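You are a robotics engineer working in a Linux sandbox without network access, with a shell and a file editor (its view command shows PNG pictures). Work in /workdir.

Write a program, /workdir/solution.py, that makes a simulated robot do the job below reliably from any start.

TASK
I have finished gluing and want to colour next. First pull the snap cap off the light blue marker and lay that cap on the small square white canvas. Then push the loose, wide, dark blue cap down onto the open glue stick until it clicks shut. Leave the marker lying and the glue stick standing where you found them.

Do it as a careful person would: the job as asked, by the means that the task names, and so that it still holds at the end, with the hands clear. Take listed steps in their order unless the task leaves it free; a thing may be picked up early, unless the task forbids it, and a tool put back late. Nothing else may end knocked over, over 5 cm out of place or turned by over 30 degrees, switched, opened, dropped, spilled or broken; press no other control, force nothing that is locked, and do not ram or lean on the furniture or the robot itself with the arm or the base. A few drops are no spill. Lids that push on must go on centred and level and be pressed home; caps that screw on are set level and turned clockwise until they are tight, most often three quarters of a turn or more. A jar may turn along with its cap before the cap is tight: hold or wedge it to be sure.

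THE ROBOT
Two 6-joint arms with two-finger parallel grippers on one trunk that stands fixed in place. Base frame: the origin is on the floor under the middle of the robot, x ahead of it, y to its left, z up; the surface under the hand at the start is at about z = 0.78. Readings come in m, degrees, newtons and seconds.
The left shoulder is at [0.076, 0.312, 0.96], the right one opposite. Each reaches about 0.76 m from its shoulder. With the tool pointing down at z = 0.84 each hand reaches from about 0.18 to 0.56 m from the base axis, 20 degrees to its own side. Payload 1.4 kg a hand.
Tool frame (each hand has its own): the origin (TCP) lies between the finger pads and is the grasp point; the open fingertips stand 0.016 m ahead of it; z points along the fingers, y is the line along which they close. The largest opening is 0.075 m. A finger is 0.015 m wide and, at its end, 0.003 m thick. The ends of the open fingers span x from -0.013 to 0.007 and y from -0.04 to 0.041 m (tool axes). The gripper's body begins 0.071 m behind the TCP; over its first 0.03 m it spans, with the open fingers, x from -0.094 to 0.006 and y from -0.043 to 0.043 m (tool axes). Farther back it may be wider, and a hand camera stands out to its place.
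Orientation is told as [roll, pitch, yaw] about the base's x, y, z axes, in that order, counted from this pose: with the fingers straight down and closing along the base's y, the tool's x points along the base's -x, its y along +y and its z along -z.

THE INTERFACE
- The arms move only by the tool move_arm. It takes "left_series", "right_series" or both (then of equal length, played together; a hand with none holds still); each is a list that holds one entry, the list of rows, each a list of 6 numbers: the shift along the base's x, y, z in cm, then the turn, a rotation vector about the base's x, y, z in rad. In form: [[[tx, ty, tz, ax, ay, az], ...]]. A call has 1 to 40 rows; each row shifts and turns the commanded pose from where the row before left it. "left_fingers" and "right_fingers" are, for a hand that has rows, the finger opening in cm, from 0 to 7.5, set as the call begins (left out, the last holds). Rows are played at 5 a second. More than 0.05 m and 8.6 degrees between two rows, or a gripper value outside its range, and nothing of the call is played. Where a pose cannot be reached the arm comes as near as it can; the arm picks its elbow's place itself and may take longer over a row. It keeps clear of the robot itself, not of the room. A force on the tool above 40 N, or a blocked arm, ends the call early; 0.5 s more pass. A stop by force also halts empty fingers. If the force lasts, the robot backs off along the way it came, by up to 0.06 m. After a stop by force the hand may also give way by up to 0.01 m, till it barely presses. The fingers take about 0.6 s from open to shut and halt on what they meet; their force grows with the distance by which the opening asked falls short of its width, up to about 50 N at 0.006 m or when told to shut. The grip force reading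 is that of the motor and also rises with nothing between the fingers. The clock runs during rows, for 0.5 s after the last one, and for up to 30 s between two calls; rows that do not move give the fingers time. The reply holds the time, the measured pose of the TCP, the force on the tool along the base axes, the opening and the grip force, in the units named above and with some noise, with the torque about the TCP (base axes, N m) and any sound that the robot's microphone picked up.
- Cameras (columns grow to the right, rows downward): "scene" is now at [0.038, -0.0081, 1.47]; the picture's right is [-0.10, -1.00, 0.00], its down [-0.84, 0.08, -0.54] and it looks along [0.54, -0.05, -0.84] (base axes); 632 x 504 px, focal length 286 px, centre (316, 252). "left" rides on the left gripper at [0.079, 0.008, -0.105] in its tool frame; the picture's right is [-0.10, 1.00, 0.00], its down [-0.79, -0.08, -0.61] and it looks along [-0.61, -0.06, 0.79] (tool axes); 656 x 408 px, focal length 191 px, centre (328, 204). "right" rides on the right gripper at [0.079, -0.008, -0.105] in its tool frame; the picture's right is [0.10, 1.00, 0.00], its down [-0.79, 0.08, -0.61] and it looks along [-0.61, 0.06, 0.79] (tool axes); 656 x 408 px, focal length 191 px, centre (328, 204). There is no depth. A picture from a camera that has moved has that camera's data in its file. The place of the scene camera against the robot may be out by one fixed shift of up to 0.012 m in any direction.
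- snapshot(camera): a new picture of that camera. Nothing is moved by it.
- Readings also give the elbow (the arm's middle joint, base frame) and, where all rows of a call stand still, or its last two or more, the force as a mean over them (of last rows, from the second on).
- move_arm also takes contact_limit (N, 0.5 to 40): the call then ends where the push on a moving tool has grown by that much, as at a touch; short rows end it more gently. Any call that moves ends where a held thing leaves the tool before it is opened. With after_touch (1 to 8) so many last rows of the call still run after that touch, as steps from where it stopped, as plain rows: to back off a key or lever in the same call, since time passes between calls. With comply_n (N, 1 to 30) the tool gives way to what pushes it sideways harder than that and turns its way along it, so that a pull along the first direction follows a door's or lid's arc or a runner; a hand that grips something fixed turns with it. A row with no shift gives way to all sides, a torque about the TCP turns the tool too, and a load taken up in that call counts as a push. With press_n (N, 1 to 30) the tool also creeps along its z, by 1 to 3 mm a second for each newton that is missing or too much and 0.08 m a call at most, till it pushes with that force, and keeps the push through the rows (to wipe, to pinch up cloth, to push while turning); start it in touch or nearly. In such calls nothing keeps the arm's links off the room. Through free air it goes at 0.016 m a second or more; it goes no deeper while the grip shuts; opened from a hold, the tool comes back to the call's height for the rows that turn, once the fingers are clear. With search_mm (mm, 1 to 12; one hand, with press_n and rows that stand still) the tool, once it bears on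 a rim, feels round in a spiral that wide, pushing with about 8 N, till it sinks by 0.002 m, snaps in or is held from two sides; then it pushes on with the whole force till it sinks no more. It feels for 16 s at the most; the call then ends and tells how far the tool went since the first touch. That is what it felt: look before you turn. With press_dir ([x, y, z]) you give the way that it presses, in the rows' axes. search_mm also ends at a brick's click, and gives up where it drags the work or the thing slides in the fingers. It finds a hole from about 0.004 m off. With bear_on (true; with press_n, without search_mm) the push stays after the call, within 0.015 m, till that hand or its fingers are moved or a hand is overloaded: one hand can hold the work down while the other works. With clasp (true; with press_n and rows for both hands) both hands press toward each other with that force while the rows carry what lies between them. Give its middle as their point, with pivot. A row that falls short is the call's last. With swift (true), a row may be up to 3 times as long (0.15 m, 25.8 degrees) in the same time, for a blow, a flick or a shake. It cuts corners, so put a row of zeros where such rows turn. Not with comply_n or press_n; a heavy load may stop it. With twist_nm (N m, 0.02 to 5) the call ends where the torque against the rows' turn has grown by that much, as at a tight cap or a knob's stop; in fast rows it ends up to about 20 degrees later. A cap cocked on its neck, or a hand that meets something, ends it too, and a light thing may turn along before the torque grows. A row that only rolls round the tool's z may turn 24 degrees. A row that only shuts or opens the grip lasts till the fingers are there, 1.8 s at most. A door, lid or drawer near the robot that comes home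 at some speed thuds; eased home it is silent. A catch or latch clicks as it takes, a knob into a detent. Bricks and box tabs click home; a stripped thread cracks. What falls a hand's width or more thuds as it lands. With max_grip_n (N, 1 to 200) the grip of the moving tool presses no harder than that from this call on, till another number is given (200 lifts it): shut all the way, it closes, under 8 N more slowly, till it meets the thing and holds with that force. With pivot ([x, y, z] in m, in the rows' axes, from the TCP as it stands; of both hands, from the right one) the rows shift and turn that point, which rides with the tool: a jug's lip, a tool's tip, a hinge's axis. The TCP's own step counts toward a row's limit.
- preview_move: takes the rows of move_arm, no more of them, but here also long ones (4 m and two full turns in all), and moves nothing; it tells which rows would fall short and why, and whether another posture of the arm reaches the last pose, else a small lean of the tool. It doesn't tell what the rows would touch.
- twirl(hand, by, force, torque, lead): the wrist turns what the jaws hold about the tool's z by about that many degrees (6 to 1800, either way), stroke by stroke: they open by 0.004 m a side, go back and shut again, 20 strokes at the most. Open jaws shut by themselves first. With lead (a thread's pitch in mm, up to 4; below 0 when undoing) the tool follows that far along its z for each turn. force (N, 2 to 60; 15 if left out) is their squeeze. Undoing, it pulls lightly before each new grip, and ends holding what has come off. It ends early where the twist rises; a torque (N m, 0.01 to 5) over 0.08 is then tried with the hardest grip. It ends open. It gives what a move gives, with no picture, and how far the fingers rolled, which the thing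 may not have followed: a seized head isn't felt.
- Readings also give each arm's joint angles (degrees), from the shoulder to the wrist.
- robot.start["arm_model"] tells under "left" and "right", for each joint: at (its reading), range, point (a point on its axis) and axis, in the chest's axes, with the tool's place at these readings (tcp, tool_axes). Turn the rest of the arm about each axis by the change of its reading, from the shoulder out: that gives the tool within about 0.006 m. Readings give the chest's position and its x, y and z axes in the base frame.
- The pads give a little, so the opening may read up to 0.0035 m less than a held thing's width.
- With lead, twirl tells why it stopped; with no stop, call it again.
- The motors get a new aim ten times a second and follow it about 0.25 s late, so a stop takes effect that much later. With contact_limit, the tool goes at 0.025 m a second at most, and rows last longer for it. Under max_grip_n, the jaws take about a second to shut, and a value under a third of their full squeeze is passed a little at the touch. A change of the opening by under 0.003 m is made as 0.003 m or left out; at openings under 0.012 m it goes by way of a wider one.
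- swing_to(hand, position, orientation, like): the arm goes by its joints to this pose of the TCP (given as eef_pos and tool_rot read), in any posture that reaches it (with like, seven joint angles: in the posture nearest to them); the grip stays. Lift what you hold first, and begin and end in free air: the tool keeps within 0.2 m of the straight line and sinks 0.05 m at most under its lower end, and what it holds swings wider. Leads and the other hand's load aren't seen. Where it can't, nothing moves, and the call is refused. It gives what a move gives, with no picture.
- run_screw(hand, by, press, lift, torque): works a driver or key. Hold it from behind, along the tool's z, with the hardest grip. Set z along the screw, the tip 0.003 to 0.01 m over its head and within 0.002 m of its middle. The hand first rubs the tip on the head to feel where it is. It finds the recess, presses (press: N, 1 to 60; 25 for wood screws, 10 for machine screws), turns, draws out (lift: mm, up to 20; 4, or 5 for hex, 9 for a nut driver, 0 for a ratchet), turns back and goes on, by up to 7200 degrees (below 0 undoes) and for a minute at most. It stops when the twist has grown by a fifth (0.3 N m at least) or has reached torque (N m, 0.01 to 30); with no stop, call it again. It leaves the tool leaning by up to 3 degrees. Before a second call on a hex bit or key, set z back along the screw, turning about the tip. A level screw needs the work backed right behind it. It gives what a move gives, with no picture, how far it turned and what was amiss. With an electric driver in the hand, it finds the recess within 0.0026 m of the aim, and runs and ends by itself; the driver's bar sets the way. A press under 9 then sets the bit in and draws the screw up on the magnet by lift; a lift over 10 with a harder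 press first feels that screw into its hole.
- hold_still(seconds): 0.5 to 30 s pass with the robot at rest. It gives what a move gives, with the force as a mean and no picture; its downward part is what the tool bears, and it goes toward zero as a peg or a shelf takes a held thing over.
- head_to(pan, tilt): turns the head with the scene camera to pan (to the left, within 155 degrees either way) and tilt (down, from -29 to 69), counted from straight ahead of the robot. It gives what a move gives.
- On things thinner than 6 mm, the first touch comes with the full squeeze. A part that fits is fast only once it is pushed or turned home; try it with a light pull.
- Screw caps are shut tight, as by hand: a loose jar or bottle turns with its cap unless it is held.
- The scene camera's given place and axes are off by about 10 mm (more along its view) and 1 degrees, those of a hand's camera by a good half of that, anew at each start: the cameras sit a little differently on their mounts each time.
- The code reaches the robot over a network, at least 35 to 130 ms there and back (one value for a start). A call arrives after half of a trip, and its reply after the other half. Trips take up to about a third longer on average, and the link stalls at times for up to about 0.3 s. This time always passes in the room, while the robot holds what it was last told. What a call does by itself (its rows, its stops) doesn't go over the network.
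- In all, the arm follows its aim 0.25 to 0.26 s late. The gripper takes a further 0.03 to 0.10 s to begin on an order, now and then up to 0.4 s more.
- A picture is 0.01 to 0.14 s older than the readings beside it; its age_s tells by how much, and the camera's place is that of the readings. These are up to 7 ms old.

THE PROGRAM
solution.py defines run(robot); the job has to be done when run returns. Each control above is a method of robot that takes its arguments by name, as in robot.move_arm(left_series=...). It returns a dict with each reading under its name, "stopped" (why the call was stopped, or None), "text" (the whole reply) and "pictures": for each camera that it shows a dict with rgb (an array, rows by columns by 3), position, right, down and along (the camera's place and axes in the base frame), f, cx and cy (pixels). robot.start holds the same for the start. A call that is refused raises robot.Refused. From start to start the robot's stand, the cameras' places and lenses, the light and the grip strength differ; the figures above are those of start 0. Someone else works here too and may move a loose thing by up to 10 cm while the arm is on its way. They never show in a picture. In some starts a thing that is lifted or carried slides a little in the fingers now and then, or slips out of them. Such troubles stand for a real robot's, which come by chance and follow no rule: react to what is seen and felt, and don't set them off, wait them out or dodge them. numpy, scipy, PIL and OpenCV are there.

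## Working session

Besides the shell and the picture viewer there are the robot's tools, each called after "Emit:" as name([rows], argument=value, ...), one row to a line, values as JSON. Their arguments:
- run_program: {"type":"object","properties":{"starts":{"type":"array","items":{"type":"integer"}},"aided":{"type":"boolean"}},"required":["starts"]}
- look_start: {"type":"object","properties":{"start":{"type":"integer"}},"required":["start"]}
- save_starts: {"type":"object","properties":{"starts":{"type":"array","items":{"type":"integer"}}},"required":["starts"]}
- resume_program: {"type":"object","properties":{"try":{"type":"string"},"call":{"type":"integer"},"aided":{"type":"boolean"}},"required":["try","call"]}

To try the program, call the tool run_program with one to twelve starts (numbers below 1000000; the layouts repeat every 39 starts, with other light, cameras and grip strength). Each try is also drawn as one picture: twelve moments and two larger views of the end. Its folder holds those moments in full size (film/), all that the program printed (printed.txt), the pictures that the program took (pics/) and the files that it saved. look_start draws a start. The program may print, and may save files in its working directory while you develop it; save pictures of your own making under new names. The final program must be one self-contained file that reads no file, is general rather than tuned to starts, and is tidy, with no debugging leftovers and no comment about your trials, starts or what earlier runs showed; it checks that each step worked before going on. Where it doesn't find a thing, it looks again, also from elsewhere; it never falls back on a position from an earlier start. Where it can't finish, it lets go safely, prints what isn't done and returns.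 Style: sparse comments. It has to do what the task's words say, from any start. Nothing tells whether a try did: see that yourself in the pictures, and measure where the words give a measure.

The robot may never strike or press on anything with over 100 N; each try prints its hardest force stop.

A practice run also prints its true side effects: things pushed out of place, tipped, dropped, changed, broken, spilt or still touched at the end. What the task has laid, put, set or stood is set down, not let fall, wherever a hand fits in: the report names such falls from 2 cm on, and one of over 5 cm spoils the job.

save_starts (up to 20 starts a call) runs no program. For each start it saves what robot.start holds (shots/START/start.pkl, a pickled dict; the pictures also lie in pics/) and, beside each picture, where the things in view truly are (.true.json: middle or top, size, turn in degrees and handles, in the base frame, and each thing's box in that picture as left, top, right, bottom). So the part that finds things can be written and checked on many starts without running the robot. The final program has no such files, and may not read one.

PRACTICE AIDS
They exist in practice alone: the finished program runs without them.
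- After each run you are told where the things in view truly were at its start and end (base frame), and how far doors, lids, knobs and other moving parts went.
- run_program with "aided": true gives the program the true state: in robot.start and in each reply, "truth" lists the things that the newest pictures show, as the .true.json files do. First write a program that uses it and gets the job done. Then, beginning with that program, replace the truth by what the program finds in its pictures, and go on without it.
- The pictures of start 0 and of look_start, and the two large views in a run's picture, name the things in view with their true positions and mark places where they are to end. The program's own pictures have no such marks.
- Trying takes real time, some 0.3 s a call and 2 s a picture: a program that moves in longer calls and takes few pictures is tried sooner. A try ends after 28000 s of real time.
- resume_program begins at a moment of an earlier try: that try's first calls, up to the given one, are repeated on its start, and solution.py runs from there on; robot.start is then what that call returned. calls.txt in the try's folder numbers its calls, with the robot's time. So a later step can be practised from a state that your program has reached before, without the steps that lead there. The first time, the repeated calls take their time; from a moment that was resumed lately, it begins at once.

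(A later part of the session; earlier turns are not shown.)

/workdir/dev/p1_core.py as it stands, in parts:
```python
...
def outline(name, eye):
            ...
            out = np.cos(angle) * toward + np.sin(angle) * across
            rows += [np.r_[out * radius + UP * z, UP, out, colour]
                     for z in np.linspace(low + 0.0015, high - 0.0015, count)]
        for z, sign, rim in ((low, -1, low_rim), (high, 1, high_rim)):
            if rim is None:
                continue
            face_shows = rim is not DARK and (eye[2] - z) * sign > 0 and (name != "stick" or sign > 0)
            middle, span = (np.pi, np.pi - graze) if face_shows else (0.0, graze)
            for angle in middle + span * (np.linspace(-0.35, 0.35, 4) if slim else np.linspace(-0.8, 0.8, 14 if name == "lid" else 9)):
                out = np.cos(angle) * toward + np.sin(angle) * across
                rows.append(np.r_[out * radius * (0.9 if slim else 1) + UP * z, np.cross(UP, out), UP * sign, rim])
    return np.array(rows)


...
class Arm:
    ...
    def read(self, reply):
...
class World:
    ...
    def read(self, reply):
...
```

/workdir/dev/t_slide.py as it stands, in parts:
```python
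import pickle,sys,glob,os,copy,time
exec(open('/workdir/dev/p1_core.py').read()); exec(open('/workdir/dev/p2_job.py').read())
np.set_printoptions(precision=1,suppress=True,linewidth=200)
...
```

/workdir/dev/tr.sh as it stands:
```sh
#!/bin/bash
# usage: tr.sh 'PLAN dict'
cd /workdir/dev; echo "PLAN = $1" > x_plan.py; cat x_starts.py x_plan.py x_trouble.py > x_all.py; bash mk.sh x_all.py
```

```bash
cd /workdir; sed -n 330,650p dev/p2_job.py
```

```text
                    yield self.world.gap(np.vstack(points)), (p, R)
        return self.roomiest(options(), "pull the cap")

    def uncap(self):
        world = self.world
        if "marker" not in world.things:
            return
        if not self.holder("marker"):
            self.take("marker", lambda: self.rod_grasp("marker", ["left"], self.NEAR_GRIP, [0]))
            self.homes.setdefault("marker", (world.middle("marker"), level(heading(world.thing("marker").R[:, 2]))))
        self.lift("marker", 0.05)
        for _ in range(3):
            self.convey("left", *self.offer())
            self.check_load("marker")
            if norm(self.offer()[0] - world.tool("left").p) < 0.015:
                break
        self.clasp("marker", lambda: self.rod_grasp("marker", ["right"], self.FAR_GRIP, [180]))
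        self.pull()
        self.tell_ends()

    def pull(self):
        """Draws the hands apart along the marker till it parts."""
        left, right = self.arms["left"], self.arms["right"]
        axis, before = level(heading(self.world.thing("marker").R[:, 2])), norm(right.p - left.p)
        self.heard = ""
        for stretch in (0.028, *[0.012] * 8):
            goals = {arm.name: (arm.aim[0] + axis * stretch * sign, arm.aim[1]) for arm, sign in ((left, -1), (right, 1))}
            holding = self.attempt(lambda: self.steer(goals, speed=0.03)) and right.width > PEN_RADIUS
            if "pop" in self.heard or holding and norm(right.p - left.p) > before + 0.04:
                return
            if not holding:
                raise Setback("the fingers slid off the marker")
        raise Setback("the cap doesn't come off")

    def tell_ends(self):
        """Sees which hand has come away with the barrel and which with the cap."""
        world = self.world
        marker, tool = world.thing("marker"), world.tool("right")
        inward = level(heading(tool.R[:, 2]))
        ends = {"left": (marker.p, marker.R[:, 2]),
                "right": (tool.p + tool.R[:, 2] * 0.009 - inward * (PEN_LENGTH - self.FAR_GRIP), inward)}
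        del world.things["marker"]
        for hand, other in (HANDS, HANDS[::-1], HANDS):
            (rear, along), (crown, down) = ends[hand], ends[other]
            world.put("barrel", rear, swing(UP, along), self.HELD, hand)
            world.put("cap", crown + down * CAP_LENGTH, swing(UP, -down), self.HELD, other)
            if "barrel" in self.look("left", "barrel" if hand == "left" else None):
                break
        middle, axis = self.homes["marker"]
        axis = axis if hand == "left" else -axis
        self.homes["barrel"] = middle - axis * CAP_LENGTH / 2, axis
        self.check_holds()

    def check_canvas(self, hand):
        """Looks for the canvas from higher up if it isn't where it was."""
        if "canvas" not in self.look(hand):
            if self.holder("barrel"):
                self.return_barrel()
            self.locate("canvas")
            self.survey(hand)

    def lay_cap(self):
        world = self.world
        if not self.holder("cap"):
            self.return_barrel()
            self.locate("cap")
            self.take("cap", lambda: self.rod_grasp("cap", HANDS[::-1], CAP_LENGTH / 2, (0, 180)))
            self.lift("cap", 0.05)
        hand = self.holder("cap")
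        self.pass_barrel()
        self.check_canvas(hand)
        spot, yaw = self.canvas_spot(), heading(world.thing("cap").R[:, 2])

        def options():
            for extra in (0, 30, -30, 60, -60, 90, -90):
                p, R = self.carry("cap", CAP_LENGTH / 2, spot, level(yaw + extra))
                if self.reachable(hand, (p, R), (p + UP * 0.06, R)):
                    yield self.room(hand, p, R, 0.04, ("canvas",)), level(yaw + extra)
        # The fingertips reach a little below the cap.
        self.lay("cap", spot + UP * 0.0025, self.roomiest(options(), "lay the cap"))
        self.check_canvas(hand)
        if not world.over_canvas(world.middle("cap"), -CAP_LENGTH / 2):
            raise Setback("the cap isn't on the canvas")
        self.park(hand)

    def at_home(self, name):
        point, axis = self.homes[name]
        return (not self.holder(name) and name not in self.lost and norm(self.world.middle(name) - point) < 0.02
                and self.world.thing(name).R[:, 2] @ axis > np.cos(np.radians(12)))

    def gets_home(self, hand, grasp=None):
        return self.reachable(hand, self.carry("barrel", LENGTH["barrel"] / 2, *self.homes["barrel"], grasp))

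    def pass_barrel(self):
        """Lays the barrel down for the left hand if the right one has it and can't reach its place."""
        if self.holder("barrel") != "right" or self.gets_home("right"):
            return
        yaw = heading(self.world.thing("barrel").R[:, 2])
        shifts = sorted(product(np.linspace(-0.12, 0, 5), np.linspace(-0.18, 0, 7), [0]), key=norm)

        def options():
            for shift, extra in product(shifts, (0, -30, -60)):
                place = self.homes["barrel"][0] + shift, level(yaw + extra)
                p, R = self.carry("barrel", LENGTH["barrel"] / 2, *place)
                if self.reachable("right", (p, R), (p + UP * 0.06, R)):
                    yield self.room("right", p, R, 0.03), place
        self.lay("barrel", *self.roomiest(options(), "lay the marker down"))
        self.park("right")

    def return_barrel(self):
        self.pass_barrel()
        if self.at_home("barrel"):
            return
        if not self.holder("barrel"):
            self.take("barrel", lambda: self.rod_grasp("barrel", HANDS, 0.04, (0, 180), self.gets_home))
            self.lift("barrel", 0.05)
        hand = self.holder("barrel")
        self.lay("barrel", *self.homes["barrel"])
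        if not self.at_home("barrel"):
            raise Setback("the marker isn't back in its place")
        self.park(hand)

    def lid_grasp(self):
        """A grasp of the lid with a lean that keeps the elbow well bent over the stick."""
        world, arm = self.world, self.arms["right"]
        above = world.thing("stick").p + UP * (STICK_HIGH + 0.035)
        yaw = heading(above - arm.points[0])
        leans = [lean for lean in range(27, 43, 3) if arm.solve(above, attitude(yaw, lean), margin=6)[1]] or [42]
        skip = ("lid", "stick") if self.lid_is_over_stick() else ("lid",)

        def options():
            for width, lean, swerve in product((0.048, 0.04), leans[::2], (0, -25, 25, -50, 50, -75, 75)):
                def pose(lean=lean, yaw=heading(world.middle("lid") - arm.points[0]) + swerve):
                    return self.pinch("lid", 0.015, yaw, lean)
                p, R = pose()
                if self.reachable("right", (p, R), (p + UP * 0.04, R)):
                    yield self.room("right", p, R, width, skip), ("right", pose, width)
        return self.roomiest(options(), "take the lid")

    def lid_offset(self):
        return self.world.thing("lid").p - self.world.thing("stick").p

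    def lid_is_over_stick(self):
        return self.world.over_stick(self.world.thing("lid").p)

    def lid_pose(self, height):
        """Tool pose that holds the lid's rim level at that height on the stick's axis."""
        stick = self.world.thing("stick").p + self.nudge
        p, R = self.carry("lid", 0, stick + UP * height, UP)
        spin = turn(UP * np.radians(heading(stick - self.arms["right"].points[0]) + 90 - heading(R[:, 1])))
        return stick + spin @ (p - stick), spin @ R

    def bring_lid(self):
        """Holds the lid above the stick."""
        self.lift("lid", 0.04)
        for _ in range(4):
            self.locate("stick")
            self.rise("right", TABLE + STICK_HIGH + 0.04, speed=0.08)
            self.go("right", *self.lid_pose(STICK_HIGH + 0.018), speed=0.08)
            self.world.loosen("lid", self.HELD)
            if "stick" not in self.look("right"):
                self.lose("stick", "isn't where it was")
            if self.lid_is_over_stick():
                return
        raise Setback("the stick keeps moving")

    def side_view(self):
        """A pose from which the left hand's camera sees the stick across the right one's view."""
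        stick = self.world.thing("stick").p
        ahead = heading(stick - self.arms["right"].points[0])

        def options():
            for back, swerve in product((0.115, 0.14, 0.17), (-100, -85, -115, -70, -55)):
                p, R = stick + UP * 0.115 - level(ahead + swerve) * back, attitude(ahead + swerve, 35)
                if self.reachable("left", (p, R)):
                    yield self.room("left", p, R, 0.075), (p, R)
        return self.roomiest(options(), "watch the stick")

    def watch(self):
        """Sees with both hands how the lid stands to the stick."""
        self.world.loosen("lid", self.HELD / 3)
        self.world.loosen("stick", [0.0003, 0.0003, 0, 0, 0, 0])
        seen = self.look("right") | self.look("left", "lid")
        if "stick" not in seen:
            self.lose("stick", "isn't where it was")
        if "lid" not in seen or not self.lid_is_over_stick():
            raise Setback("the lid isn't over the stick")

    def hover(self, height, within):
        """Holds the lid's rim at that height, as near to the stick's axis as friction lets it."""
        for _ in range(5):
            self.go("right", *self.lid_pose(height), speed=0.02)
            if norm((self.lid_offset() - self.nudge)[:2]) < within:
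                return

    def sink(self, *heights):
        """Steps the lid down the stick's axis, and lifts it clear again if it bears on an edge."""
        for height in heights:
            self.go("right", *self.lid_pose(height), speed=0.02, free=False)
            if self.lid_offset()[2] > max(height + 0.003, STICK_NECK - 0.002):
                self.hover(self.lid_offset()[2] + 0.005, 0.003)
                return

    def insert(self):
        """Lowers the lid over the glue, then over the neck, feeling round the axis if it catches."""
        ahead = level(heading(self.world.tool("right").R[:, 2]))
        nudges = cycle(((-0.4, 0), (-1, 0), (0.3, 0), (-0.6, -0.5), (-0.6, 0.5)))
        for _ in range(24):
            self.watch()
            height = self.lid_offset()[2]
            if height < STICK_NECK - 0.003 or self.clicked():
                return
            if height > STICK_HIGH + 0.01:
                self.hover(STICK_HIGH + 0.005, 0.0015)
            elif height > STICK_HIGH + 0.001:
                if norm(self.lid_offset()[:2]) > 0.0015:
                    self.hover(STICK_HIGH + 0.004, 0.0015)
                self.sink(STICK_HIGH, STICK_NECK + 0.004)
            else:
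                self.nudge = np.array(next(nudges)) @ [ahead, np.cross(UP, ahead)] / 1000
                self.hover(STICK_NECK + 0.003, 0.0007)
                self.sink(STICK_NECK, STICK_NECK - 0.004, STICK_SHOULDER + 0.002)
                self.nudge = np.zeros(3)
        raise Setback("the lid doesn't go over the stick")

    def press(self):
        """Pushes straight down till the lid clicks, aiming so that the soft joints' give cancels."""
        arm = self.arms["right"]
        self.sink(STICK_SHOULDER + 0.0005)
        p, R = self.world.reading_for("right", *self.lid_pose(self.lid_offset()[2]))
        lead = arm.trail.mean(0)
        for force in (1.5, 3, 5, 7, 9, 12, 15, 18, 22, 26, 30):
            p[2] = arm.p[2]
            lead += 0.5 * arm.joint_way(p, R, arm.q)
            give = arm.forward(arm.q)[2][2] * force / arm.STIFFNESS
            self.steer({"right": arm.bent(p, R, lead - give, arm.q)}, speed=0.03)
            if self.clicked():
                return
        self.relax("right")
        raise Setback("the lid doesn't click")

    def clicked(self):
        return "lid" in self.homes and ("snap" in self.heard or "click" in self.heard)

    def leave_stick(self):
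        self.release("lid", 0.012)
        tool = self.world.tool("right")
        self.go("right", tool.p - tool.R[:, 2] * 0.05, tool.R, speed=0.05)

    def close_stick(self):
        if not self.clicked():
            if not self.holder("lid"):
                self.locate("stick")
                self.take("lid", self.lid_grasp)
                self.homes.setdefault("lid", (self.world.middle("lid"), UP))
                self.heard = ""
            if "stick" in self.lost or not self.lid_is_over_stick():
                self.bring_lid()
            self.travel("left", *self.side_view())
            self.insert()
            self.press()
        if self.holder("lid"):
            self.leave_stick()
        self.world.loosen("stick", [0.003, 0.003, 0, 0, 0, 0])
        self.world.loosen("lid", self.HELD)
        if not {"stick", "lid"} <= self.look("left") | self.look("right") or not self.lid_is_over_stick():
            print("The lid clicked, but the closed stick can't be made out.")
        self.park("left")
        self.park("right")

    def free_hands(self):
        """Opens the hands that hold nothing for sure and takes them out of the way."""
        for hand in HANDS[::-1]:
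            if not self.world.load(hand):
                if self.arms[hand].width < 0.03:
                    self.relax(hand)
                    self.grip(hand, 0.046)
                self.park(hand)

    def let_go(self):
        """Sets down what the hands hold: in its place if that works, else where it is."""
        for hand in HANDS[::-1]:
            name = self.world.load(hand)
            if name == "lid" and self.lid_is_over_stick() and self.lid_offset()[2] < STICK_NECK - 0.003:
                self.leave_stick()
            elif name:
                middle, axis = self.world.middle(name), level(heading(self.world.thing(name).R[:, 2]))
                below = np.r_[middle[:2], TABLE + PEN_RADIUS + CANVAS_HIGH * self.world.over_canvas(middle, 0)]
                for place in (self.homes.get(name), (below, axis)):
                    if place and self.holder(name):
                        self.attempt(lambda: self.lay(name, *place))
        self.free_hands()

    def attempt(self, *steps):
        try:
            for step in steps:
                step()
        except (Setback, self.robot.Refused) as trouble:
            print("Setback:", trouble)
            return False
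        return True

    def work(self):
        steps = [(self.get_bearings, "finding the things"), (self.uncap, "pulling the cap off the marker"),
                 (self.lay_cap, "laying the cap on the canvas"), (self.return_barrel, "putting the marker back"),
                 (self.close_stick, "capping the glue stick")]
        for done, (step, _) in enumerate(steps):
            remedies = ((), (self.free_hands,), (self.free_hands,), (self.free_hands, self.let_go), (self.free_hands,))
            if not any(self.attempt(*remedy, step) for remedy in remedies):
                self.attempt(self.free_hands, self.let_go)
                print("Not done:", "; ".join(what for _, what in steps[done:]))
                return
        print("Done.")


def run(robot):
    Job(robot).work()
```

```bash
cd /workdir; cat dev/p9_dev.py; cat dev/x_starts.py | head -c 600; echo; cat dev/x_trouble.py; cat dev/sum.py; cat dev/t_pull.py
```

```text
# ---- dev only
import pickle, sys, traceback, os, time
np.set_printoptions(precision=1, suppress=True, linewidth=220, floatmode='fixed')
LOG = []
def dlog(*a): LOG.append(' '.join(str(x) for x in a))
class Recorder:
    def __init__(s, robot):
        s._r = robot; s.start = robot.start; s.Refused = robot.Refused; s.calls = []; s.known = {}
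    def __getattr__(s, name):
        def f(**kw):
            try: rep = getattr(s._r, name)(**kw)
            except s.Refused as e:
                s.calls.append((name, kw, ('refused', str(e)))); dlog(len(s.calls), name, 'REFUSED', e); raise
            s.calls.append((name, kw, rep)); return rep
        return f
SKIP = ('caller','steer','go','look','run','<module>','work','wrap','main','_run','_run_code','_run_module_as_main','shoot','<lambda>','attempt','<genexpr>')
def caller(): return '<'.join(f.name for f in traceback.extract_stack()[::-1] if f.name not in SKIP)[:30]
def truth(rec):
    tr = rec.calls[-1][2].get('truth')
    if tr:
        now = {t['name']: f"{t['centre']}t{t['tilt']}y{t['yaw']}" for t in tr if t['name'].startswith(('marker', 'glue', 'small canvas')) and t['centre'][0] < .72 and t['yaw'] != -73}
        new = [k + v for k, v in now.items() if rec.known.get(k) != v]; rec.known.update(now)
        if new: dlog('      truth', *new)
_init = Setback.__init__
def _said(s, *a): dlog('   !! SETBACK', *a); Exception.__init__(s, *a)
Setback.__init__ = _said
class DevJob(Job):
    def steer(s, goals, **kw):
        n = len(s.robot.calls)
        try: super().steer(goals, **kw)
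        finally:
            rep = s.robot.calls[-1][2]
            if len(s.robot.calls) > n and isinstance(rep, dict) and 't' in rep and s.robot.calls[-1][0] == 'move_arm':
                extra = [l for l in rep['text'].split('\n') if not l.startswith(('left_','right_','t:','chest','head pan','left joints allow','right joints allow'))]
                for h, g in goals.items():
                    a = s.arms[h]
                    dlog(len(s.robot.calls), 't%.0f' % rep['t'], caller(), h[0], 'tcp', s.world.tool(h).p * 1000, 'lag', np.round((a.p - g[0]) * 1000).astype(int), 'Fz%.0f' % a.force[2], 'w%.1f' % (a.width * 1000), rep['stopped'] or '', *extra)
    def go(s, hand, p, R, **kw):
        super().go(hand, p, R, **kw); t = s.world.tool(hand)
        LOG[-1] += ' miss %s %.1f' % ((t.p - p) * 1000, np.degrees(norm(turn_between(R, t.R))))
    def shoot(s, cam):
        s.pic = super().shoot(cam); s.raw = s.robot.calls[-1][2]['pictures'][cam]['rgb']
        if cam == 'scene': dlog(len(s.robot.calls), 'scene'); truth(s.robot)
        return s.pic
    def look(s, hand, *load):
        a = s.world.tool(hand); was = {k: s.world.middle(k) for k in s.world.things}; seen = super().look(hand, *load); b = s.world.tool(hand); n = len(s.robot.calls)
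        dlog(n, 'look', hand[0], ','.join(sorted(seen)), 'dtool', (b.p - a.p) * 1000, '%.1f' % np.degrees(norm(turn_between(a.R, b.R))), *[f"{k}{'@'+v[0][0] if v[0] else ''}{s.world.middle(k)*1000}" for k, v in s.world.things.items() if v[0] or k in seen and norm(s.world.middle(k) - was[k]) > 0.0015], *(['rel', s.lid_offset() * 1000] if 'lid' in s.world.things and norm(s.lid_offset()[:2]) < .02 else []))
        truth(s.robot)
        os.makedirs('ov', exist_ok=True)
        cv2.imwrite(f'ov/{n:03d}.jpg', overlay(s.world, hand, s.pic, s.raw)[..., ::-1], [cv2.IMWRITE_JPEG_QUALITY, 88])
        return seen
def overlay(w, hand, pic, raw, z=2):
    o = cv2.resize(raw, None, fx=z, fy=z, interpolation=cv2.INTER_CUBIC); cam = w.camera(hand)
    for n in w.things:
        b = w.thing(n); rows = outline(n, b.R.T @ (cam.p - b.p)); X = b.p + rows[:, :3] @ b.R.T; u = pic.project(cam, X)
        px, nn, iv, ok = pic.edges(cam, b, rows, 2); iv &= ~w.covered(n, cam.p, X); good = iv & ok & (np.abs(((u - px) * nn).sum(1)) < 1)
        for x, g, v in zip(u, good, iv):
            if np.abs(x).max() < 2000: cv2.circle(o, tuple(np.round((x * z + (z - 1) / 2) * 8).astype(int)), 7, (0, 255, 0) if g else (255, 0, 0) if v else (200, 200, 0), -1, cv2.LINE_AA, 3)
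    return np.ascontiguousarray(o[::-1, ::-1])
_run = run
def run(robot):
    global Job
    rec = Recorder(robot); Job = DevJob; t0 = time.process_time()
    try: _run(rec)
    except Exception:
        dlog(traceback.format_exc()); print(traceback.format_exc()[-200:])
        for cam in ('left', 'right', 'scene'): rec.snapshot(camera=cam); truth(rec)
    finally:
        dlog('cpu %.0f' % (time.process_time() - t0))
        open('log.txt', 'w').write('\n'.join(LOG) + '\n')
        if not os.environ.get('REPLAY'): pickle.dump((robot.start, rec.calls), open('calls.pkl', 'wb'))

STARTS = {0: [0.251, 0.472, 1.02, 0.262, -0.08, 1.023, -0.005, 0.057], 1: [0.268, 0.453, 1.023, 0.256, -0.098, 1.024, 0.01, 0.063], 2: [0.27, 0.452, 1.021, 0.302, -0.14, 1.022, -0.012, 0.066], 3: [0.268, 0.453, 1.022, 0.253, -0.101, 1.023, 0.022, 0.059], 4: [0.25, 0.472, 1.019, 0.256, -0.095, 1.023, -0.006, 0.061], 5: [0.268, 0.454, 1.02, 0.303, -0.141, 1.024, -0.011, 0.059], 6: [0.27, 0.452, 1.02, 0.288, -0.167, 1.023, 0.01, 0.069], 7: [0.271, 0.456, 1.022, 0.296, -0.151, 1.023, -0.001, 0.066], 8: [0.251, 0.472, 1.02, 0.258, -0.091, 1.023, -0.007, 0.061], 9: [0.268, 0.453, 1.021, 0.296, -0.1

import traceback
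def which(start):
    v = np.r_[start['left_eef_pos'], start['right_eef_pos'], np.array(start['head pan, tilt']) / 1000]
    return min(STARTS, key=lambda k: norm(v - STARTS[k]))
_Job = Job
class Job(_Job):
    """events: (kind, name, tag, nth, *args); fire at the nth steer whose stack holds tag."""
    def __init__(s, robot):
        super().__init__(robot); s.events = [list(e) for e in PLAN.get(which(robot.start), [])]; s.busy = False
    def steer(s, goals, **kw):
        stack = [f.name for f in traceback.extract_stack()]
        for e in list(s.events):
            kind, name, tag = e[:3]
            if s.busy or not all(t in stack for t in tag.split('<')) or name not in s.world.things: continue
            if kind in ('drop', 'slide') and not s.holder(name): continue
            e[3] -= 1
            if e[3] > 0: continue
            s.events.remove(e); s.busy = True; dlog('   ** EVENT', e)
            try: getattr(s, 'ev_' + kind)(name, goals, *e[4:])
            finally: s.busy = False
        super().steer(goals, **kw)
    def ev_drop(s, name, goals, share, stop=False):
        hand = s.holder(name); arm = s.arms[hand]
        if hand in goals and share:
            p, R = goals[hand]
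            s.steer({hand: (arm.aim[0] + share * (p - arm.aim[0]), turn(share * turn_between(arm.aim[1], R)) @ arm.aim[1])})
        z = [[[0] * 6] * 3]
        s.robot.move_arm(**{hand + '_series': z, hand + '_fingers': 100 * arm.width + 0.8})
        s.world.read(s.robot.move_arm(**{hand + '_series': [[[0] * 6] * 6], hand + '_fingers': 0}))
        if stop: s.snap_around(name)
        s.check_holds()
    def snap_around(s, name):
        s.world.rest(name, s.world.thing(name)); s.free_hands(); s.lost.add(name); s.locate(name)
        for h, sw in ((0.2, 0), (0.14, 30), (0.14, -30)):
            s.travel('right', *s.vantage('right', s.world.middle(name), h, sw)); s.look('right')
        raise SystemError('stop')
    def ev_slide(s, name, goals, dx, dz, deg):
        hand, p, R = s.world.things[name]; r = turn([0, np.radians(deg), 0]); c = np.array([0, 0, 0.011])
        s.world.things[name] = (hand, c + r @ (p - c) + [dx / 1000, 0, dz / 1000], r @ R)
    def ev_flip(s, name, goals):
        w = s.world; saved = w.state(); mid = w.middle(name)
        for extra, yaw in ((0, 80), (180, 180)):
            s.take(name, lambda: s.rod_grasp(name, ['left'], 0.073, [extra])); s.lift(name, 0.05); s.lay(name, mid, level(yaw))
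        s.park('left'); w.restore(saved); dlog('   ** MOVED', name)
    def ev_move(s, name, goals, dx, dy, deg=0, hand='right'):
        w = s.world; old = w.thing(name); d = np.array([dx, dy, 0]) / 1000; back = {h: s.arms[h].aim for h in HANDS}
        width = s.arms[hand].width; s.park(*HANDS); saved = w.state()
        if name == 'canvas':
            u = unit(d); yaw = heading(u); R = attitude(heading(old.p - s.arms[hand].points[0]), 20)
            p = old.p + UP * (CANVAS_HIGH + 0.015); s.travel(hand, p + UP * 0.02, R, opening=0.05); s.look(hand)
            s.go(hand, p - UP * 0.012, R, speed=0.02, free=False); s.go(hand, p + d - UP * 0.012, R, speed=0.05, free=False); s.relax(hand)
            s.rise(hand, s.CLEAR)
        elif name in RODS:
            mid = w.middle(name); axis = level(heading(old.R[:, 2]) + deg)
            s.take(name, lambda: s.rod_grasp(name, [hand], 0.03, [0])); s.lift(name, 0.05); s.lay(name, mid + d, axis)
        else:
            mid = w.middle(name); st = 0.015 if name == 'lid' else 0.055
            lean = 36 if max(mid[0], mid[0] + d[0]) > 0.52 else 25; yaw = heading(mid - s.arms[hand].points[0])
            s.approach(hand, name, lambda: s.pinch(name, st, yaw, lean), 0.048); s.grip(hand, 0, max_grip_n=30); w.hand_over(name, s.HELD, hand)
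            t = w.tool(hand); s.go(hand, t.p + UP * 0.012, t.R, speed=0.04); s.go(hand, t.p + d + UP * 0.012, t.R, speed=0.06)
            s.go(hand, t.p + d, t.R, speed=0.02, free=False); s.release(name, 0.01); s.rise(hand, s.CLEAR, speed=0.05)
        s.park(hand); w.restore(saved); s.lost.discard(name)
        dlog('   ** MOVED', name)
        for h in HANDS:
            if not w.load(h) and h in goals: s.steer({h: (np.r_[back[h][0][:2], max(back[h][0][2], s.CLEAR)], back[h][1])}, opening=width if h == hand else None)
import sys,glob,re
for d in sorted(glob.glob('/workdir/runs/'+sys.argv[1]+'*'), key=lambda d:int(re.findall(r'\d+',d)[-1]) if d[-1].isdigit() else 0):
    L=open(d+'/log.txt').read().split('\n')
    ins=[l for l in L if ' look l ' in l and ' rel ' in l]
    rel=[re.findall(r'rel \[(.*)\]',l)[0].split() for l in ins]
    push=[l for l in L if ' press<' in l]; k=[i for i,l in enumerate(push) if 'snap' in l]
    t=[re.findall(r' t(\d+) ',l) for l in L]; t=[x[0] for x in t if x]
    print(d.split('/')[-1],'t',t[-1],'snap@',k,'taps',sum('sink<insert' in l for l in L), 'ins',' '.join('%.1f/%.0f'%((float(r[0])**2+float(r[1])**2)**.5,float(r[2])) for r in rel))
    for l in L:
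        if 'SETBACK' in l or 'Error' in l or 'REFUSED' in l or ('heard' in l and 'pop' not in l and 'snap' not in l): print('    ',l[:200])
import pickle,glob,sys,numpy as np
np.set_printoptions(precision=0,suppress=True,linewidth=200)
for pre in sys.argv[1:]:
  for d in sorted(glob.glob('/workdir/runs/'+pre+'*')):
    start,calls=pickle.load(open(d+'/calls.pkl','rb')); row=d.split('/')[-1]
    for k,(n,kw,r) in enumerate(calls):
        if n=='move_arm' and kw.get('right_fingers')==0 and kw.get('max_grip_n')==200 and r['left_gripper_width']<0.02:
            row+='\n  ' if ' G ' in row else ''
            row+=' G %.0f/%.0f w%.1f'%(r['left_grasp_force'],r['right_grasp_force'],1000*r['right_gripper_width']); r0=r; j=k+1
            while calls[j][0]=='move_arm' and 'left_series' in calls[j][1] and 'right_series' in calls[j][1]:
                r=calls[j][2]; j+=1
                row+=' | Fy %.0f/%.0f d%.0f roll %.0f/%.0f w%.1f%s'%(r['left_contact_force'][1],r['right_contact_force'][1],1000*(r['left_eef_pos'][1]-r['right_eef_pos'][1]-r0['left_eef_pos'][1]+r0['right_eef_pos'][1]),r['left_tool_rot'][1]-r0['left_tool_rot'][1],r['right_tool_rot'][1]-r0['right_tool_rot'][1],1000*r['right_gripper_width'],' pop' if 'pop' in r['text'] else '')
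    print(row)
```

```bash
cd /workdir; python3 - <<'E'
import re
s=open('dev/p1_core.py').read()
old="""            for angle in middle + span * (np.linspace(-0.35, 0.35, 4) if slim else np.linspace(-0.8, 0.8, 14 if name == "lid" else 9)):
"""
new="""            shares = np.linspace(-0.35, 0.35, 4) if slim else np.linspace(-0.8, 0.8, 14 if name == "lid" else 9)
            for angle in middle + span * shares:
"""
assert old in s
open('dev/p1_core.py','w').write(s.replace(old,new))
E
awk 'length>120{print FILENAME": "FNR": "length}' dev/p1_core.py dev/p2_job.py
bash dev/tr.sh '{0:[("flip","marker","uncap",1)],1:[("flip","marker","uncap",1)],2:[("flip","marker","uncap",1)],3:[("flip","marker","uncap",1)]}'; ls -la solution.py; ls runs | tail -3
```

```text
dev/p1_core.py: 684: 123
dev/p2_job.py: 356: 122
-rw-r--r-- 1 agent agent 79098 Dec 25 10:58 solution.py
016_start7
016_start8
016_start9
```

Emit:
run_program(starts=[0,1,2,3,6,7])

```text
start 0: the program ran to its end; ended at 223 s after 121 calls; force stops 0; side effects: marker sky was pushed out of place; picture: runs/017_start0/film.png
truly, at the start (base frame, m): marker middle [0.466, 0.25, 0.787], turned -90.0 degrees; glue stick middle [0.46, -0.02, 0.823], turned -90.0 degrees; glue stick cap middle [0.47, -0.1, 0.793], turned -90.0 degrees; small canvas middle [0.34, 0.12, 0.788], turned -90.0 degrees; ink bottle cap middle [0.568, 0.021, 0.829], turned -140.0 degrees; ink bottle middle [0.568, 0.021, 0.806], turned -140.0 degrees; marker cap middle [0.526, 0.25, 0.787], turned -90.0 degrees; burnisher middle [0.618, 0.555, 0.783], turned -3.0 degrees
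truly, at the end (base frame, m): marker middle [0.341, 0.173, 0.803], turned 0.0 degrees; glue stick middle [0.46, -0.02, 0.823], turned -90.0 degrees; marker cap middle [0.418, 0.252, 0.787], turned 89.0 degrees; small canvas middle [0.341, 0.12, 0.788], turned -90.0 degrees; glue stick cap middle [0.47, -0.1, 0.793], turned -90.0 degrees
Setback: the cap isn't where it was laid
Setback: the barrel isn't where it was laid
Setback: no room or reach to take the barrel
Setback: no room or reach to take the barrel
Setback: no room or reach to take the barrel
Not done: laying the cap on the canvas; putting the marker back; capping the glue stick

start 1: the program ran to its end; ended at 75 s after 39 calls; force stops 0; side effects: none; picture: runs/017_start1/film.png
truly, at the start (base frame, m): marker middle [0.566, 0.2, 0.787], turned -90.0 degrees; glue stick middle [0.56, -0.07, 0.823], turned -90.0 degrees; small canvas middle [0.44, 0.07, 0.788], turned -90.0 degrees; glue stick cap middle [0.57, -0.15, 0.793], turned -90.0 degrees
truly, at the end (base frame, m): marker middle [0.565, 0.198, 0.787], turned -14.0 degrees; glue stick middle [0.56, -0.07, 0.823], turned -90.0 degrees; small canvas middle [0.44, 0.07, 0.788], turned -90.0 degrees; marker cap middle [0.579, 0.256, 0.787], turned -14.0 degrees; glue stick cap middle [0.57, -0.15, 0.793], turned -90.0 degrees
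Setback: no room or reach to take the marker
Setback: no room or reach to take the marker
Setback: no room or reach to take the marker
Setback: no room or reach to take the marker
Setback: no room or reach to take the marker
Not done: pulling the cap off the marker; laying the cap on the canvas; putting the marker back; capping the glue stick

start 2: the program ran to its end; ended at 298 s after 181 calls; force stops 0; side effects: none; picture: runs/017_start2/film.png
truly, at the start (base frame, m): marker middle [0.466, 0.2, 0.787], turned -90.0 degrees; glue stick middle [0.46, -0.07, 0.823], turned -90.0 degrees; glue stick cap middle [0.47, -0.15, 0.793], turned -90.0 degrees; small canvas middle [0.34, 0.07, 0.788], turned -90.0 degrees; ink bottle cap middle [0.568, -0.029, 0.829], turned -140.0 degrees; ink bottle middle [0.568, -0.029, 0.806], turned -140.0 degrees; burnisher middle [0.618, 0.505, 0.783], turned -3.0 degrees; marker cap middle [0.526, 0.2, 0.787], turned -90.0 degrees; marker middle [0.663, -0.021, 0.787], turned -73.0 degrees
truly, at the end (base frame, m): marker middle [0.469, 0.194, 0.787], turned -10.0 degrees; glue stick middle [0.46, -0.07, 0.823], turned -90.0 degrees; marker cap middle [0.341, 0.071, 0.803], turned 180.0 degrees; small canvas middle [0.341, 0.07, 0.788], turned -90.0 degrees; glue stick cap middle [0.46, -0.07, 0.863], turned -80.0 degrees
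truly, parts that move: press platen slides from 0 (shut) to 41 (open) mm: 0 at the start, 0 to 0 on the way, 0 at the end; screw handle turns from 0 (shut) to 360 (open) degrees: 0 at the start, 0 to 0 on the way, 0 at the end
Setback: the fingers missed the marker
Done.

start 3: the program ran to its end; ended at 395 s after 223 calls; force stops 0; side effects: none; picture: runs/017_start3/film.png
truly, at the start (base frame, m): marker middle [0.516, 0.2, 0.787], turned -90.0 degrees; glue stick middle [0.51, -0.07, 0.823], turned -90.0 degrees; small canvas middle [0.39, 0.07, 0.788], turned -90.0 degrees; glue stick cap middle [0.52, -0.15, 0.793], turned -90.0 degrees; ink bottle cap middle [0.618, -0.028, 0.829], turned -140.0 degrees; ink bottle middle [0.618, -0.028, 0.806], turned -140.0 degrees
truly, at the end (base frame, m): marker middle [0.516, 0.194, 0.787], turned -11.0 degrees; glue stick middle [0.507, -0.072, 0.823], turned -90.0 degrees; marker cap middle [0.388, 0.072, 0.803], turned -180.0 degrees; small canvas middle [0.39, 0.07, 0.788], turned -90.0 degrees; glue stick cap middle [0.507, -0.072, 0.863], turned -81.0 degrees
truly, parts that move: press platen slides from 0 (shut) to 41 (open) mm: 0 at the start, 0 to 0 on the way, 0 at the end; screw handle turns from 0 (shut) to 360 (open) degrees: 0 at the start, 0 to 0 on the way, 0 at the end
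Setback: the fingers missed the marker
Setback: the marker isn't back in its place
Done.

start 6: the program ran to its end; ended at 203 s after 122 calls; force stops 0; side effects: none; picture: runs/017_start6/film.png
truly, at the start (base frame, m): marker middle [0.466, 0.2, 0.787], turned -90.0 degrees; glue stick middle [0.46, -0.07, 0.823], turned -90.0 degrees; glue stick cap middle [0.47, -0.15, 0.793], turned -90.0 degrees; small canvas middle [0.34, 0.07, 0.788], turned -90.0 degrees; ink bottle cap middle [0.568, -0.029, 0.829], turned -140.0 degrees; ink bottle middle [0.568, -0.029, 0.806], turned -140.0 degrees; burnisher middle [0.618, 0.505, 0.783], turned -3.0 degrees; marker cap middle [0.526, 0.2, 0.787], turned -90.0 degrees
truly, at the end (base frame, m): marker middle [0.467, 0.194, 0.787], turned -90.0 degrees; glue stick middle [0.459, -0.071, 0.823], turned -90.0 degrees; marker cap middle [0.34, 0.072, 0.803], turned 179.0 degrees; small canvas middle [0.34, 0.07, 0.788], turned -90.0 degrees; glue stick cap middle [0.459, -0.071, 0.863], turned -78.0 degrees
truly, parts that move: press platen slides from 0 (shut) to 41 (open) mm: 0 at the start, 0 to 0 on the way, 0 at the end; screw handle turns from 0 (shut) to 360 (open) degrees: 0 at the start, 0 to 0 on the way, 0 at the end
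Done.

start 7: the program ran to its end; ended at 196 s after 122 calls; force stops 0; side effects: none; picture: runs/017_start7/film.png
truly, at the start (base frame, m): marker middle [0.516, 0.2, 0.787], turned -90.0 degrees; glue stick middle [0.51, -0.07, 0.823], turned -90.0 degrees; glue stick cap middle [0.52, -0.15, 0.793], turned -90.0 degrees; small canvas middle [0.39, 0.07, 0.788], turned -90.0 degrees; ink bottle cap middle [0.618, -0.029, 0.829], turned -140.0 degrees; ink bottle middle [0.618, -0.029, 0.806], turned -140.0 degrees
truly, at the end (base frame, m): marker middle [0.518, 0.198, 0.787], turned -91.0 degrees; glue stick middle [0.509, -0.071, 0.823], turned -90.0 degrees; marker cap middle [0.391, 0.072, 0.803], turned 179.0 degrees; small canvas middle [0.391, 0.07, 0.788], turned -90.0 degrees; glue stick cap middle [0.509, -0.071, 0.863], turned -80.0 degrees
truly, parts that move: press platen slides from 0 (shut) to 41 (open) mm: 0 at the start, 0 to 0 on the way, 0 at the end; screw handle turns from 0 (shut) to 360 (open) degrees: 0 at the start, 0 to 0 on the way, 0 at the end
Done.
```

```bash
cd /workdir; grep -n -A60 'MOVED' runs/017_start0/log.txt | cut -c1-230 | head -90
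```

```text
65:   ** MOVED marker
66-64 t122 rise<travel<approach<clasp<tak l tcp [361.9 109.9 925.7] lag [2 3 4] Fz-1 w74.9  miss [ 2.4 -0.1 10.7] 1.0
67-65 t125 travel<approach<clasp<take<unc l tcp [424.0 248.7 918.9] lag [ 2 -1  2] Fz1 w46.0  miss [ 1.7 -2.8  3.9] 0.4
68-66 t127 travel<approach<clasp<take<unc l tcp [422.1 252.3 882.6] lag [2 0 6] Fz1 w46.0  miss [-0.3  0.8 -0.6] 0.6
69-67 look l lid,marker,stick dtool [-3.2 -2.0  0.1] 0.8 marker[477.1 253.5 787.0] stick[465.1 -17.3 822.8] lid[475.0 -97.6 792.2]
70-68 t130 approach<clasp<take<uncap l tcp [419.3 253.0 827.4] lag [ 3 -1  5] Fz2 w46.0  miss [-0.7 -0.1 -0.8] 0.7
71-69 look l marker,stick dtool [-0.5  0.5  1.2] 0.1
72-70 t133 approach<clasp<take<uncap l tcp [420.4 252.8 805.8] lag [4 0 4] Fz2 w46.0  miss [ 0.3 -0.3 -0.4] 0.4
73-71 look l marker,stick dtool [-0.3 -0.1  0.3] 0.1
74-72 t136 approach<clasp<take<uncap l tcp [420.1 252.7 798.4] lag [ 4 -1  5] Fz5 w45.6  miss [ 0.2 -0.5  0.2] 0.3
75-73 look l marker,stick dtool [ 0.0 -0.0 -0.2] 0.1
76-74 t139 grip<clasp<take<uncap l tcp [420.4 254.1 798.2] lag [4 0 5] Fz2 w14.1 
77-75 t141 rise<lift<uncap l tcp [422.2 253.9 830.5] lag [-2  1 -6] Fz-3 w14.1  miss [ 1.8 -0.2  0.5] 0.3
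78-76 look l marker,stick dtool [-0.3 -0.1  0.3] 0.1 marker@l[474.6 254.7 819.5]
79-77 t150 convey<uncap l tcp [347.7 232.6 833.4] lag [2 2 1] Fz1 w14.1  miss [ 2.5 -0.5  0.5] 0.4
80-78 look l canvas,marker,stick dtool [3.4 0.6 2.0] 0.2 marker@l[351.5 182.5 824.4]
81-79 t156 travel<approach<clasp<uncap r tcp [354.1 118.2 918.0] lag [ 2 -3  4] Fz-2 w46.0  miss [ 2.5 -2.1  1.4] 0.3
82-80 look l canvas,marker,stick dtool [0.0 0.2 0.2] 0.1 marker@l[351.7 184.2 825.6]
83-81 look r canvas,marker dtool [1.2 0.0 0.8] 0.6 marker@l[351.6 183.8 825.1]
84-82 t160 approach<clasp<uncap r tcp [351.7 121.3 863.9] lag [2 0 9] Fz1 w46.0  miss [-0.2 -0.3  1.8] 0.5
85-83 look l canvas,marker,stick dtool [ 0.1 -0.2  0.0] 0.1 marker@l[352.0 184.6 825.5]
86-84 look r canvas,marker dtool [ 0.5 -0.7  0.1] 0.0 marker@l[351.6 184.0 825.1]
87-85 t162 approach<clasp<uncap r tcp [351.0 122.2 840.0] lag [1 1 8] Fz2 w46.0  miss [-0.9  0.4 -0.0] 0.1
88-86 look r canvas,marker dtool [ 0.5 -0.2  0.5] 0.2 marker@l[351.6 184.1 825.1]
89-87 t164 approach<clasp<uncap r tcp [351.6 121.7 831.2] lag [1 1 7] Fz2 w46.0  miss [-0.3 -0.2 -0.9] 0.4
90-88 look r canvas,marker dtool [-0.5  0.0  0.3] 0.0 marker@l[351.8 184.0 825.0]
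91-89 t166 grip<clasp<uncap r tcp [350.6 121.8 830.3] lag [0 1 6] Fz0 w14.1 
92-90 t169 pull<uncap l tcp [348.2 238.0 839.7] lag [  0 -22   6] Fz0 w14.1 
93-90 t169 pull<uncap r tcp [348.8 120.6 831.0] lag [ 0 27  7] Fz-0 w14.1 
94-91 t170 pull<uncap l tcp [348.7 269.5 835.2] lag [ 1 -3  1] Fz1 w14.1  heard: pop
95-91 t170 pull<uncap r tcp [347.1  84.9 820.4] lag [-1  3 -4] Fz-1 w13.7  heard: pop
96-92 look l barrel,canvas,stick dtool [ 0.5 -0.4  0.9] 0.0 barrel@l[350.7 234.6 827.3] cap@r[346.7  91.1 812.9]
97-93 look r canvas dtool [ 0.5 -0.2  0.0] 0.2 barrel@l[350.6 234.8 827.3] cap@r[347.2  90.9 813.0]
98-94 t173 convey<lay<lay_cap r tcp [345.5 115.8 827.3] lag [-1 -1  4] Fz1 w13.7  miss [ 0.4 -1.3 -0.2] 0.2
99-95 look r canvas dtool [ 0.4 -0.6  0.0] 0.1 barrel@l[350.6 235.1 827.4] cap@r[345.6 121.2 819.8]
100-96 t174 lay<lay_cap r tcp [348.2 120.0 824.7] lag [1 0 7] Fz2 w13.7  miss [3.2 2.8 3.7] 0.9
101-97 look r canvas dtool [0.4 0.0 0.4] 0.0 barrel@l[350.7 235.0 827.4] cap@r[348.4 126.1 817.7]
102-98 t177 lay<lay_cap r tcp [345.7 117.2 813.3] lag [ 3  2 10] Fz2 w13.7  miss [0.8 0.0 1.3] 0.3
103-99 t178 relax<release<lay<lay_cap r tcp [345.0 117.7 813.8] lag [ 0 -1 -2] Fz0 w13.7 
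104-100 t180 grip<release<lay<lay_cap r tcp [344.8 117.4 813.6] lag [ 0 -1 -1] Fz-0 w23.9 
105-101 t182 rise<lay<lay_cap r tcp [344.7 116.7 873.4] lag [ -3  -3 -10] Fz-2 w23.9  miss [-0.1 -0.7 -0.1] 0.2
106-102 look r canvas dtool [-0.1 -0.0 -0.6] 0.0 barrel@l[351.0 235.1 827.4]
107-   !! SETBACK the cap isn't where it was laid
108-103 t184 relax<free_hands r tcp [343.9 115.1 872.7] lag [-2 -2 -3] Fz-1 w23.9 
109-104 t185 grip<free_hands r tcp [344.2 115.5 872.9] lag [-1 -1 -2] Fz0 w46.0 
110-105 t187 rise<park<free_hands r tcp [344.8 117.4 917.8] lag [-1 -1 -7] Fz-0 w46.0  miss [0.6 1.9 2.8] 0.6
111-106 t192 park<free_hands r tcp [ 234.0 -338.0  988.6] lag [-1  0 -2] Fz-2 w74.9 
112-107 t199 convey<lay<return_barrel<lay_c l tcp [426.7 254.6 828.5] lag [0 0 1] Fz-0 w14.1  miss [ 1.2  1.8 -0.0] 0.4
113-108 look l stick dtool [-1.0 -0.3  0.2] 0.2 barrel@l[460.2 255.1 820.0]
114-109 t203 lay<return_barrel<lay_cap l tcp [424.7 253.0 802.8] lag [3 0 4] Fz2 w14.1  miss [-0.8  0.2 -0.7] 0.3
115-110 look l stick dtool [0.0 0.3 0.0] 0.1 barrel@l[459.3 254.2 794.2]
116-111 t207 lay<return_barrel<lay_cap l tcp [426.1 253.2 798.9] lag [4 1 8] Fz5 w14.1  miss [0.5 0.3 4.5] 0.2
117-112 t208 relax<release<lay<return_barre l tcp [426.1 253.2 800.0] lag [ 0  1 -2] Fz-2 w14.1 
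118-113 t210 grip<release<lay<return_barrel l tcp [426.0 253.2 799.9] lag [-1  1 -2] Fz-2 w23.9 
119-114 t212 rise<lay<return_barrel<lay_cap l tcp [428.4 252.6 859.7] lag [-1  1 -7] Fz-2 w23.9  miss [ 2.4 -0.6 -0.2] 0.2
120-115 look l stick dtool [-0.5 -0.3  0.1] 0.1
121-   !! SETBACK the barrel isn't where it was laid
122-116 t215 relax<free_hands l tcp [428.4 252.3 860.3] lag [ 0  1 -3] Fz-2 w23.9 
123-117 t217 grip<free_hands l tcp [428.4 252.4 860.3] lag [ 0  1 -3] Fz-0 w46.0 
124-118 t218 rise<park<free_hands l tcp [431.4 251.7 916.9] lag [ 1  0 -6] Fz-3 w46.0  miss [ 3.0 -0.7  1.9] 0.2
125-119 t221 park<free_hands l tcp [233.3 363.7 989.8] lag [ 1 -1 -1] Fz2 w74.9 
```

```bash
cd /workdir; cat dev/ov.py; for s in 1 2 3; do echo == $s; grep -n -B3 -A1 'SETBACK\|EVENT' runs/017_start$s/log.txt | cut -c1-200 | head -40; done; python3 dev/t_pull.py 017
```

```text
import sys,glob
from PIL import Image, ImageDraw
run=sorted(glob.glob('/workdir/runs/'+sys.argv[1]+'*'))[-1] if not sys.argv[1].startswith('/') else sys.argv[1]; box=(440,300,880,620); ims=[]; cols=3
for a in sys.argv[2:]:
    if ',' in a: box=tuple(map(int,a.split(','))); cols=max(1,1330//(box[2]-box[0])); continue
    m=Image.open(f'{run}/ov/{int(a):03d}.jpg').crop(box); ImageDraw.Draw(m).text((3,3),a,fill=(255,255,0)); ims.append(m)
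W,H=ims[0].size; cols=min(cols,len(ims)); o=Image.new('RGB',(cols*W,-(-len(ims)//cols)*H))
for i,m in enumerate(ims): o.paste(m,((i%cols)*W,(i//cols)*H))
o.save('/workdir/view/a.png')
== 1
10-10 look l canvas,marker,stick dtool [ 0.4 -5.7 -0.2] 4.3 canvas[446.0  66.2 780.0] marker[578.5 193.3 787.2] stick[563.4 -76.8 822.8]
11-11 t28 travel<survey<get_bearings l tcp [457.3  53.0 906.4] lag [0 1 3] Fz-1 w75.0  miss [ 1.4 -1.1  1.4] 0.6
12-12 look l canvas,lid,marker,stick dtool [ 0.9 -0.3 -0.7] 0.4 marker[577.6 191.2 787.2] lid[ 570.8 -158.7  792.2]
13:   ** EVENT ['flip', 'marker', 'uncap', 0]
14-13 t29 rise<travel<approach<clasp<tak l tcp [459.0  52.8 915.8] lag [1 1 2] Fz-2 w75.0  miss [0.9 0.1 0.8] 0.2
--
34-33 t63 grip<release<lay<ev_flip<rise< l tcp [571.6 188.1 825.8] lag [-1  3 13] Fz-1 w24.4 
35-34 t65 rise<lay<ev_flip<rise<travel<a l tcp [568.8 189.0 861.7] lag [ -1   4 -20] Fz-2 w24.4  left hand out of reach, approached as far as the arm can: row 6 (row 6: joint 4 at its end (1 is at the
36-35 look l marker dtool [-0.2 -1.1 -1.8] 0.2 marker[574.2 192.2 787.1]
37:   !! SETBACK no room or reach to take the marker
38-36 t68 relax<free_hands l tcp [569.5 189.2 874.9] lag [ 1  3 11] Fz-2 w24.4 
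39-37 t69 grip<free_hands l tcp [569.7 189.6 874.9] lag [ 1  3 11] Fz-1 w46.4 
40-38 t70 rise<park<free_hands l tcp [570.0 190.6 888.3] lag [  1   3 -23] Fz-1 w46.4  left hand out of reach, approached as far as the arm can: row 2 (row 2: joint 4 at its end (1 is at the shoulder)
41-39 t75 park<free_hands l tcp [241.7 356.8 997.4] lag [5 3 9] Fz0 w75.0 
42:   !! SETBACK no room or reach to take the marker
43:   !! SETBACK no room or reach to take the marker
44:   !! SETBACK no room or reach to take the marker
45:   !! SETBACK no room or reach to take the marker
46-cpu 13
== 2
10-10 look l canvas,marker,stick dtool [ 1.3 -1.2  0.5] 1.7 stick[465.5 -64.4 822.8]
11-11 t27 travel<survey<get_bearings l tcp [351.3  59.5 906.0] lag [-1  4  3] Fz0 w74.9  miss [0.1 0.4 1.0] 0.6
12-12 look l canvas,lid,marker,stick dtool [ 1.1 -0.1 -0.5] 0.5 marker[469.7 204.1 787.1] stick[464.4 -65.9 822.8] lid[ 476.1 -146.4  792.2]
13:   ** EVENT ['flip', 'marker', 'uncap', 0]
14-13 t28 rise<travel<approach<clasp<tak l tcp [351.7  59.7 913.5] lag [-1  3 -8] Fz-2 w74.9  miss [-0.7  0.3 -1.5] 0.4
--
48-47 t87 settle<approach<clasp<take<ev_ l tcp [481.2 239.2 912.2] lag [ 14  32 109] Fz0 w45.4  left hand out of reach, approached as far as the arm can: row 7 (row 7: joint 4, 6 at its end (1 is at t
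49-48 look l marker dtool [ 0.4 -0.0 -0.2] 0.0
50-49 t90 grip<clasp<take<ev_flip<rise<t l tcp [482.4 238.8 910.0] lag [1 9 2] Fz-1 w0.0 
51:   !! SETBACK the fingers missed the marker
52-49 t90 rise<travel<approach<clasp<tak l tcp [482.4 238.8 910.0] lag [133 184 -11] Fz-1 w0.0 
== 3
10-10 look l canvas,lid,marker,stick dtool [-2.1 -5.6  0.7] 2.3 canvas[390.5  70.4 780.0] marker[521.7 200.2 787.1] stick[511.0 -70.8 822.8] lid[ 520.6 -151.1  792.2]
11-11 t27 travel<survey<get_bearings l tcp [399.9  57.0 907.1] lag [0 2 4] Fz0 w75.1  miss [ 0.4 -0.2  2.1] 0.5
12-12 look l canvas,lid,marker,stick dtool [ 0.3 -0.2 -0.3] 0.1 marker[520.1 198.0 787.2]
13:   ** EVENT ['flip', 'marker', 'uncap', 0]
14-13 t28 rise<travel<approach<clasp<tak l tcp [400.2  56.1 913.7] lag [1 2 1] Fz-2 w75.1  miss [-0.1 -0.6 -1.3] 0.1
--
48-47 t90 settle<approach<clasp<take<ev_ l tcp [517.6 241.5 874.5] lag [-5 42 70] Fz1 w45.6  left hand out of reach, approached as far as the arm can: row 7 (row 7: joint 4, 6 at its end (1 is at the 
49-48 look l marker dtool [ 0.4 -0.2 -0.1] 0.2
50-49 t94 grip<clasp<take<ev_flip<rise<t l tcp [518.3 241.5 873.4] lag [ 2 11  4] Fz1 w0.0 
51:   !! SETBACK the fingers missed the marker
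52-49 t94 rise<travel<approach<clasp<tak l tcp [518.3 241.5 873.4] lag [116 187 -39] Fz1 w0.0 
--
107-102 t190 grip<release<lay<return_barrel l tcp [470.8 153.7 826.8] lag [-13  11  -1] Fz-0 w24.6 
108-103 t192 rise<lay<return_barrel<check_c l tcp [469.6 165.9 870.1] lag [ -2  10 -12] Fz-2 w24.6  miss [ -1.3  12.2 -16.8] 6.8
109-104 look l barrel dtool [-0.0  0.0  0.2] 0.0 barrel[470.7 161.5 785.0]
110:   !! SETBACK the marker isn't back in its place
111-105 t197 relax<free_hands r tcp [446.4  44.1 889.1] lag [13 -6 -1] Fz-0 w24.0 
017_start0 G 50/50 w14.1 | Fy -8/11 d7 roll -5/-4 w14.1 | Fy -1/4 d74 roll -1/0 w13.7 pop
017_start1
017_start2 G 56/56 w13.8 | Fy -8/10 d5 roll -4/-4 w13.8 | Fy -1/2 d73 roll -1/-0 w13.8 pop
017_start3 G 51/51 w13.8 | Fy -8/10 d8 roll -5/-3 w13.8 | Fy -0/2 d76 roll -1/0 w13.8 pop
017_start6 G 58/58 w13.9 | Fy -8/10 d8 roll -5/-4 w13.9 | Fy -1/3 d73 roll -1/-0 w14.0 pop
017_start7 G 50/49 w14.1 | Fy -8/10 d7 roll -4/-4 w14.1 | Fy -1/2 d74 roll -1/0 w14.1 pop
```

```bash
cd /workdir; python3 dev/ov.py 017_start0 340,160,1000,700 92 93; cp view/a.png view/b.png; python3 dev/ov.py 017_start6 340,160,1000,700 $(grep -A2 'heard: pop' runs/017_start6/log.txt | grep ' look ' | cut -d' ' -f1 | head -2); python3 - <<'E'
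from PIL import Image
a=Image.open('/workdir/view/b.png'); b=Image.open('/workdir/view/a.png')
o=Image.new('RGB',(a.width,a.height+b.height)); o.paste(a,(0,0)); o.paste(b,(0,a.height)); o.save('/workdir/view/a.png')
E
```

```text
(no output)
```

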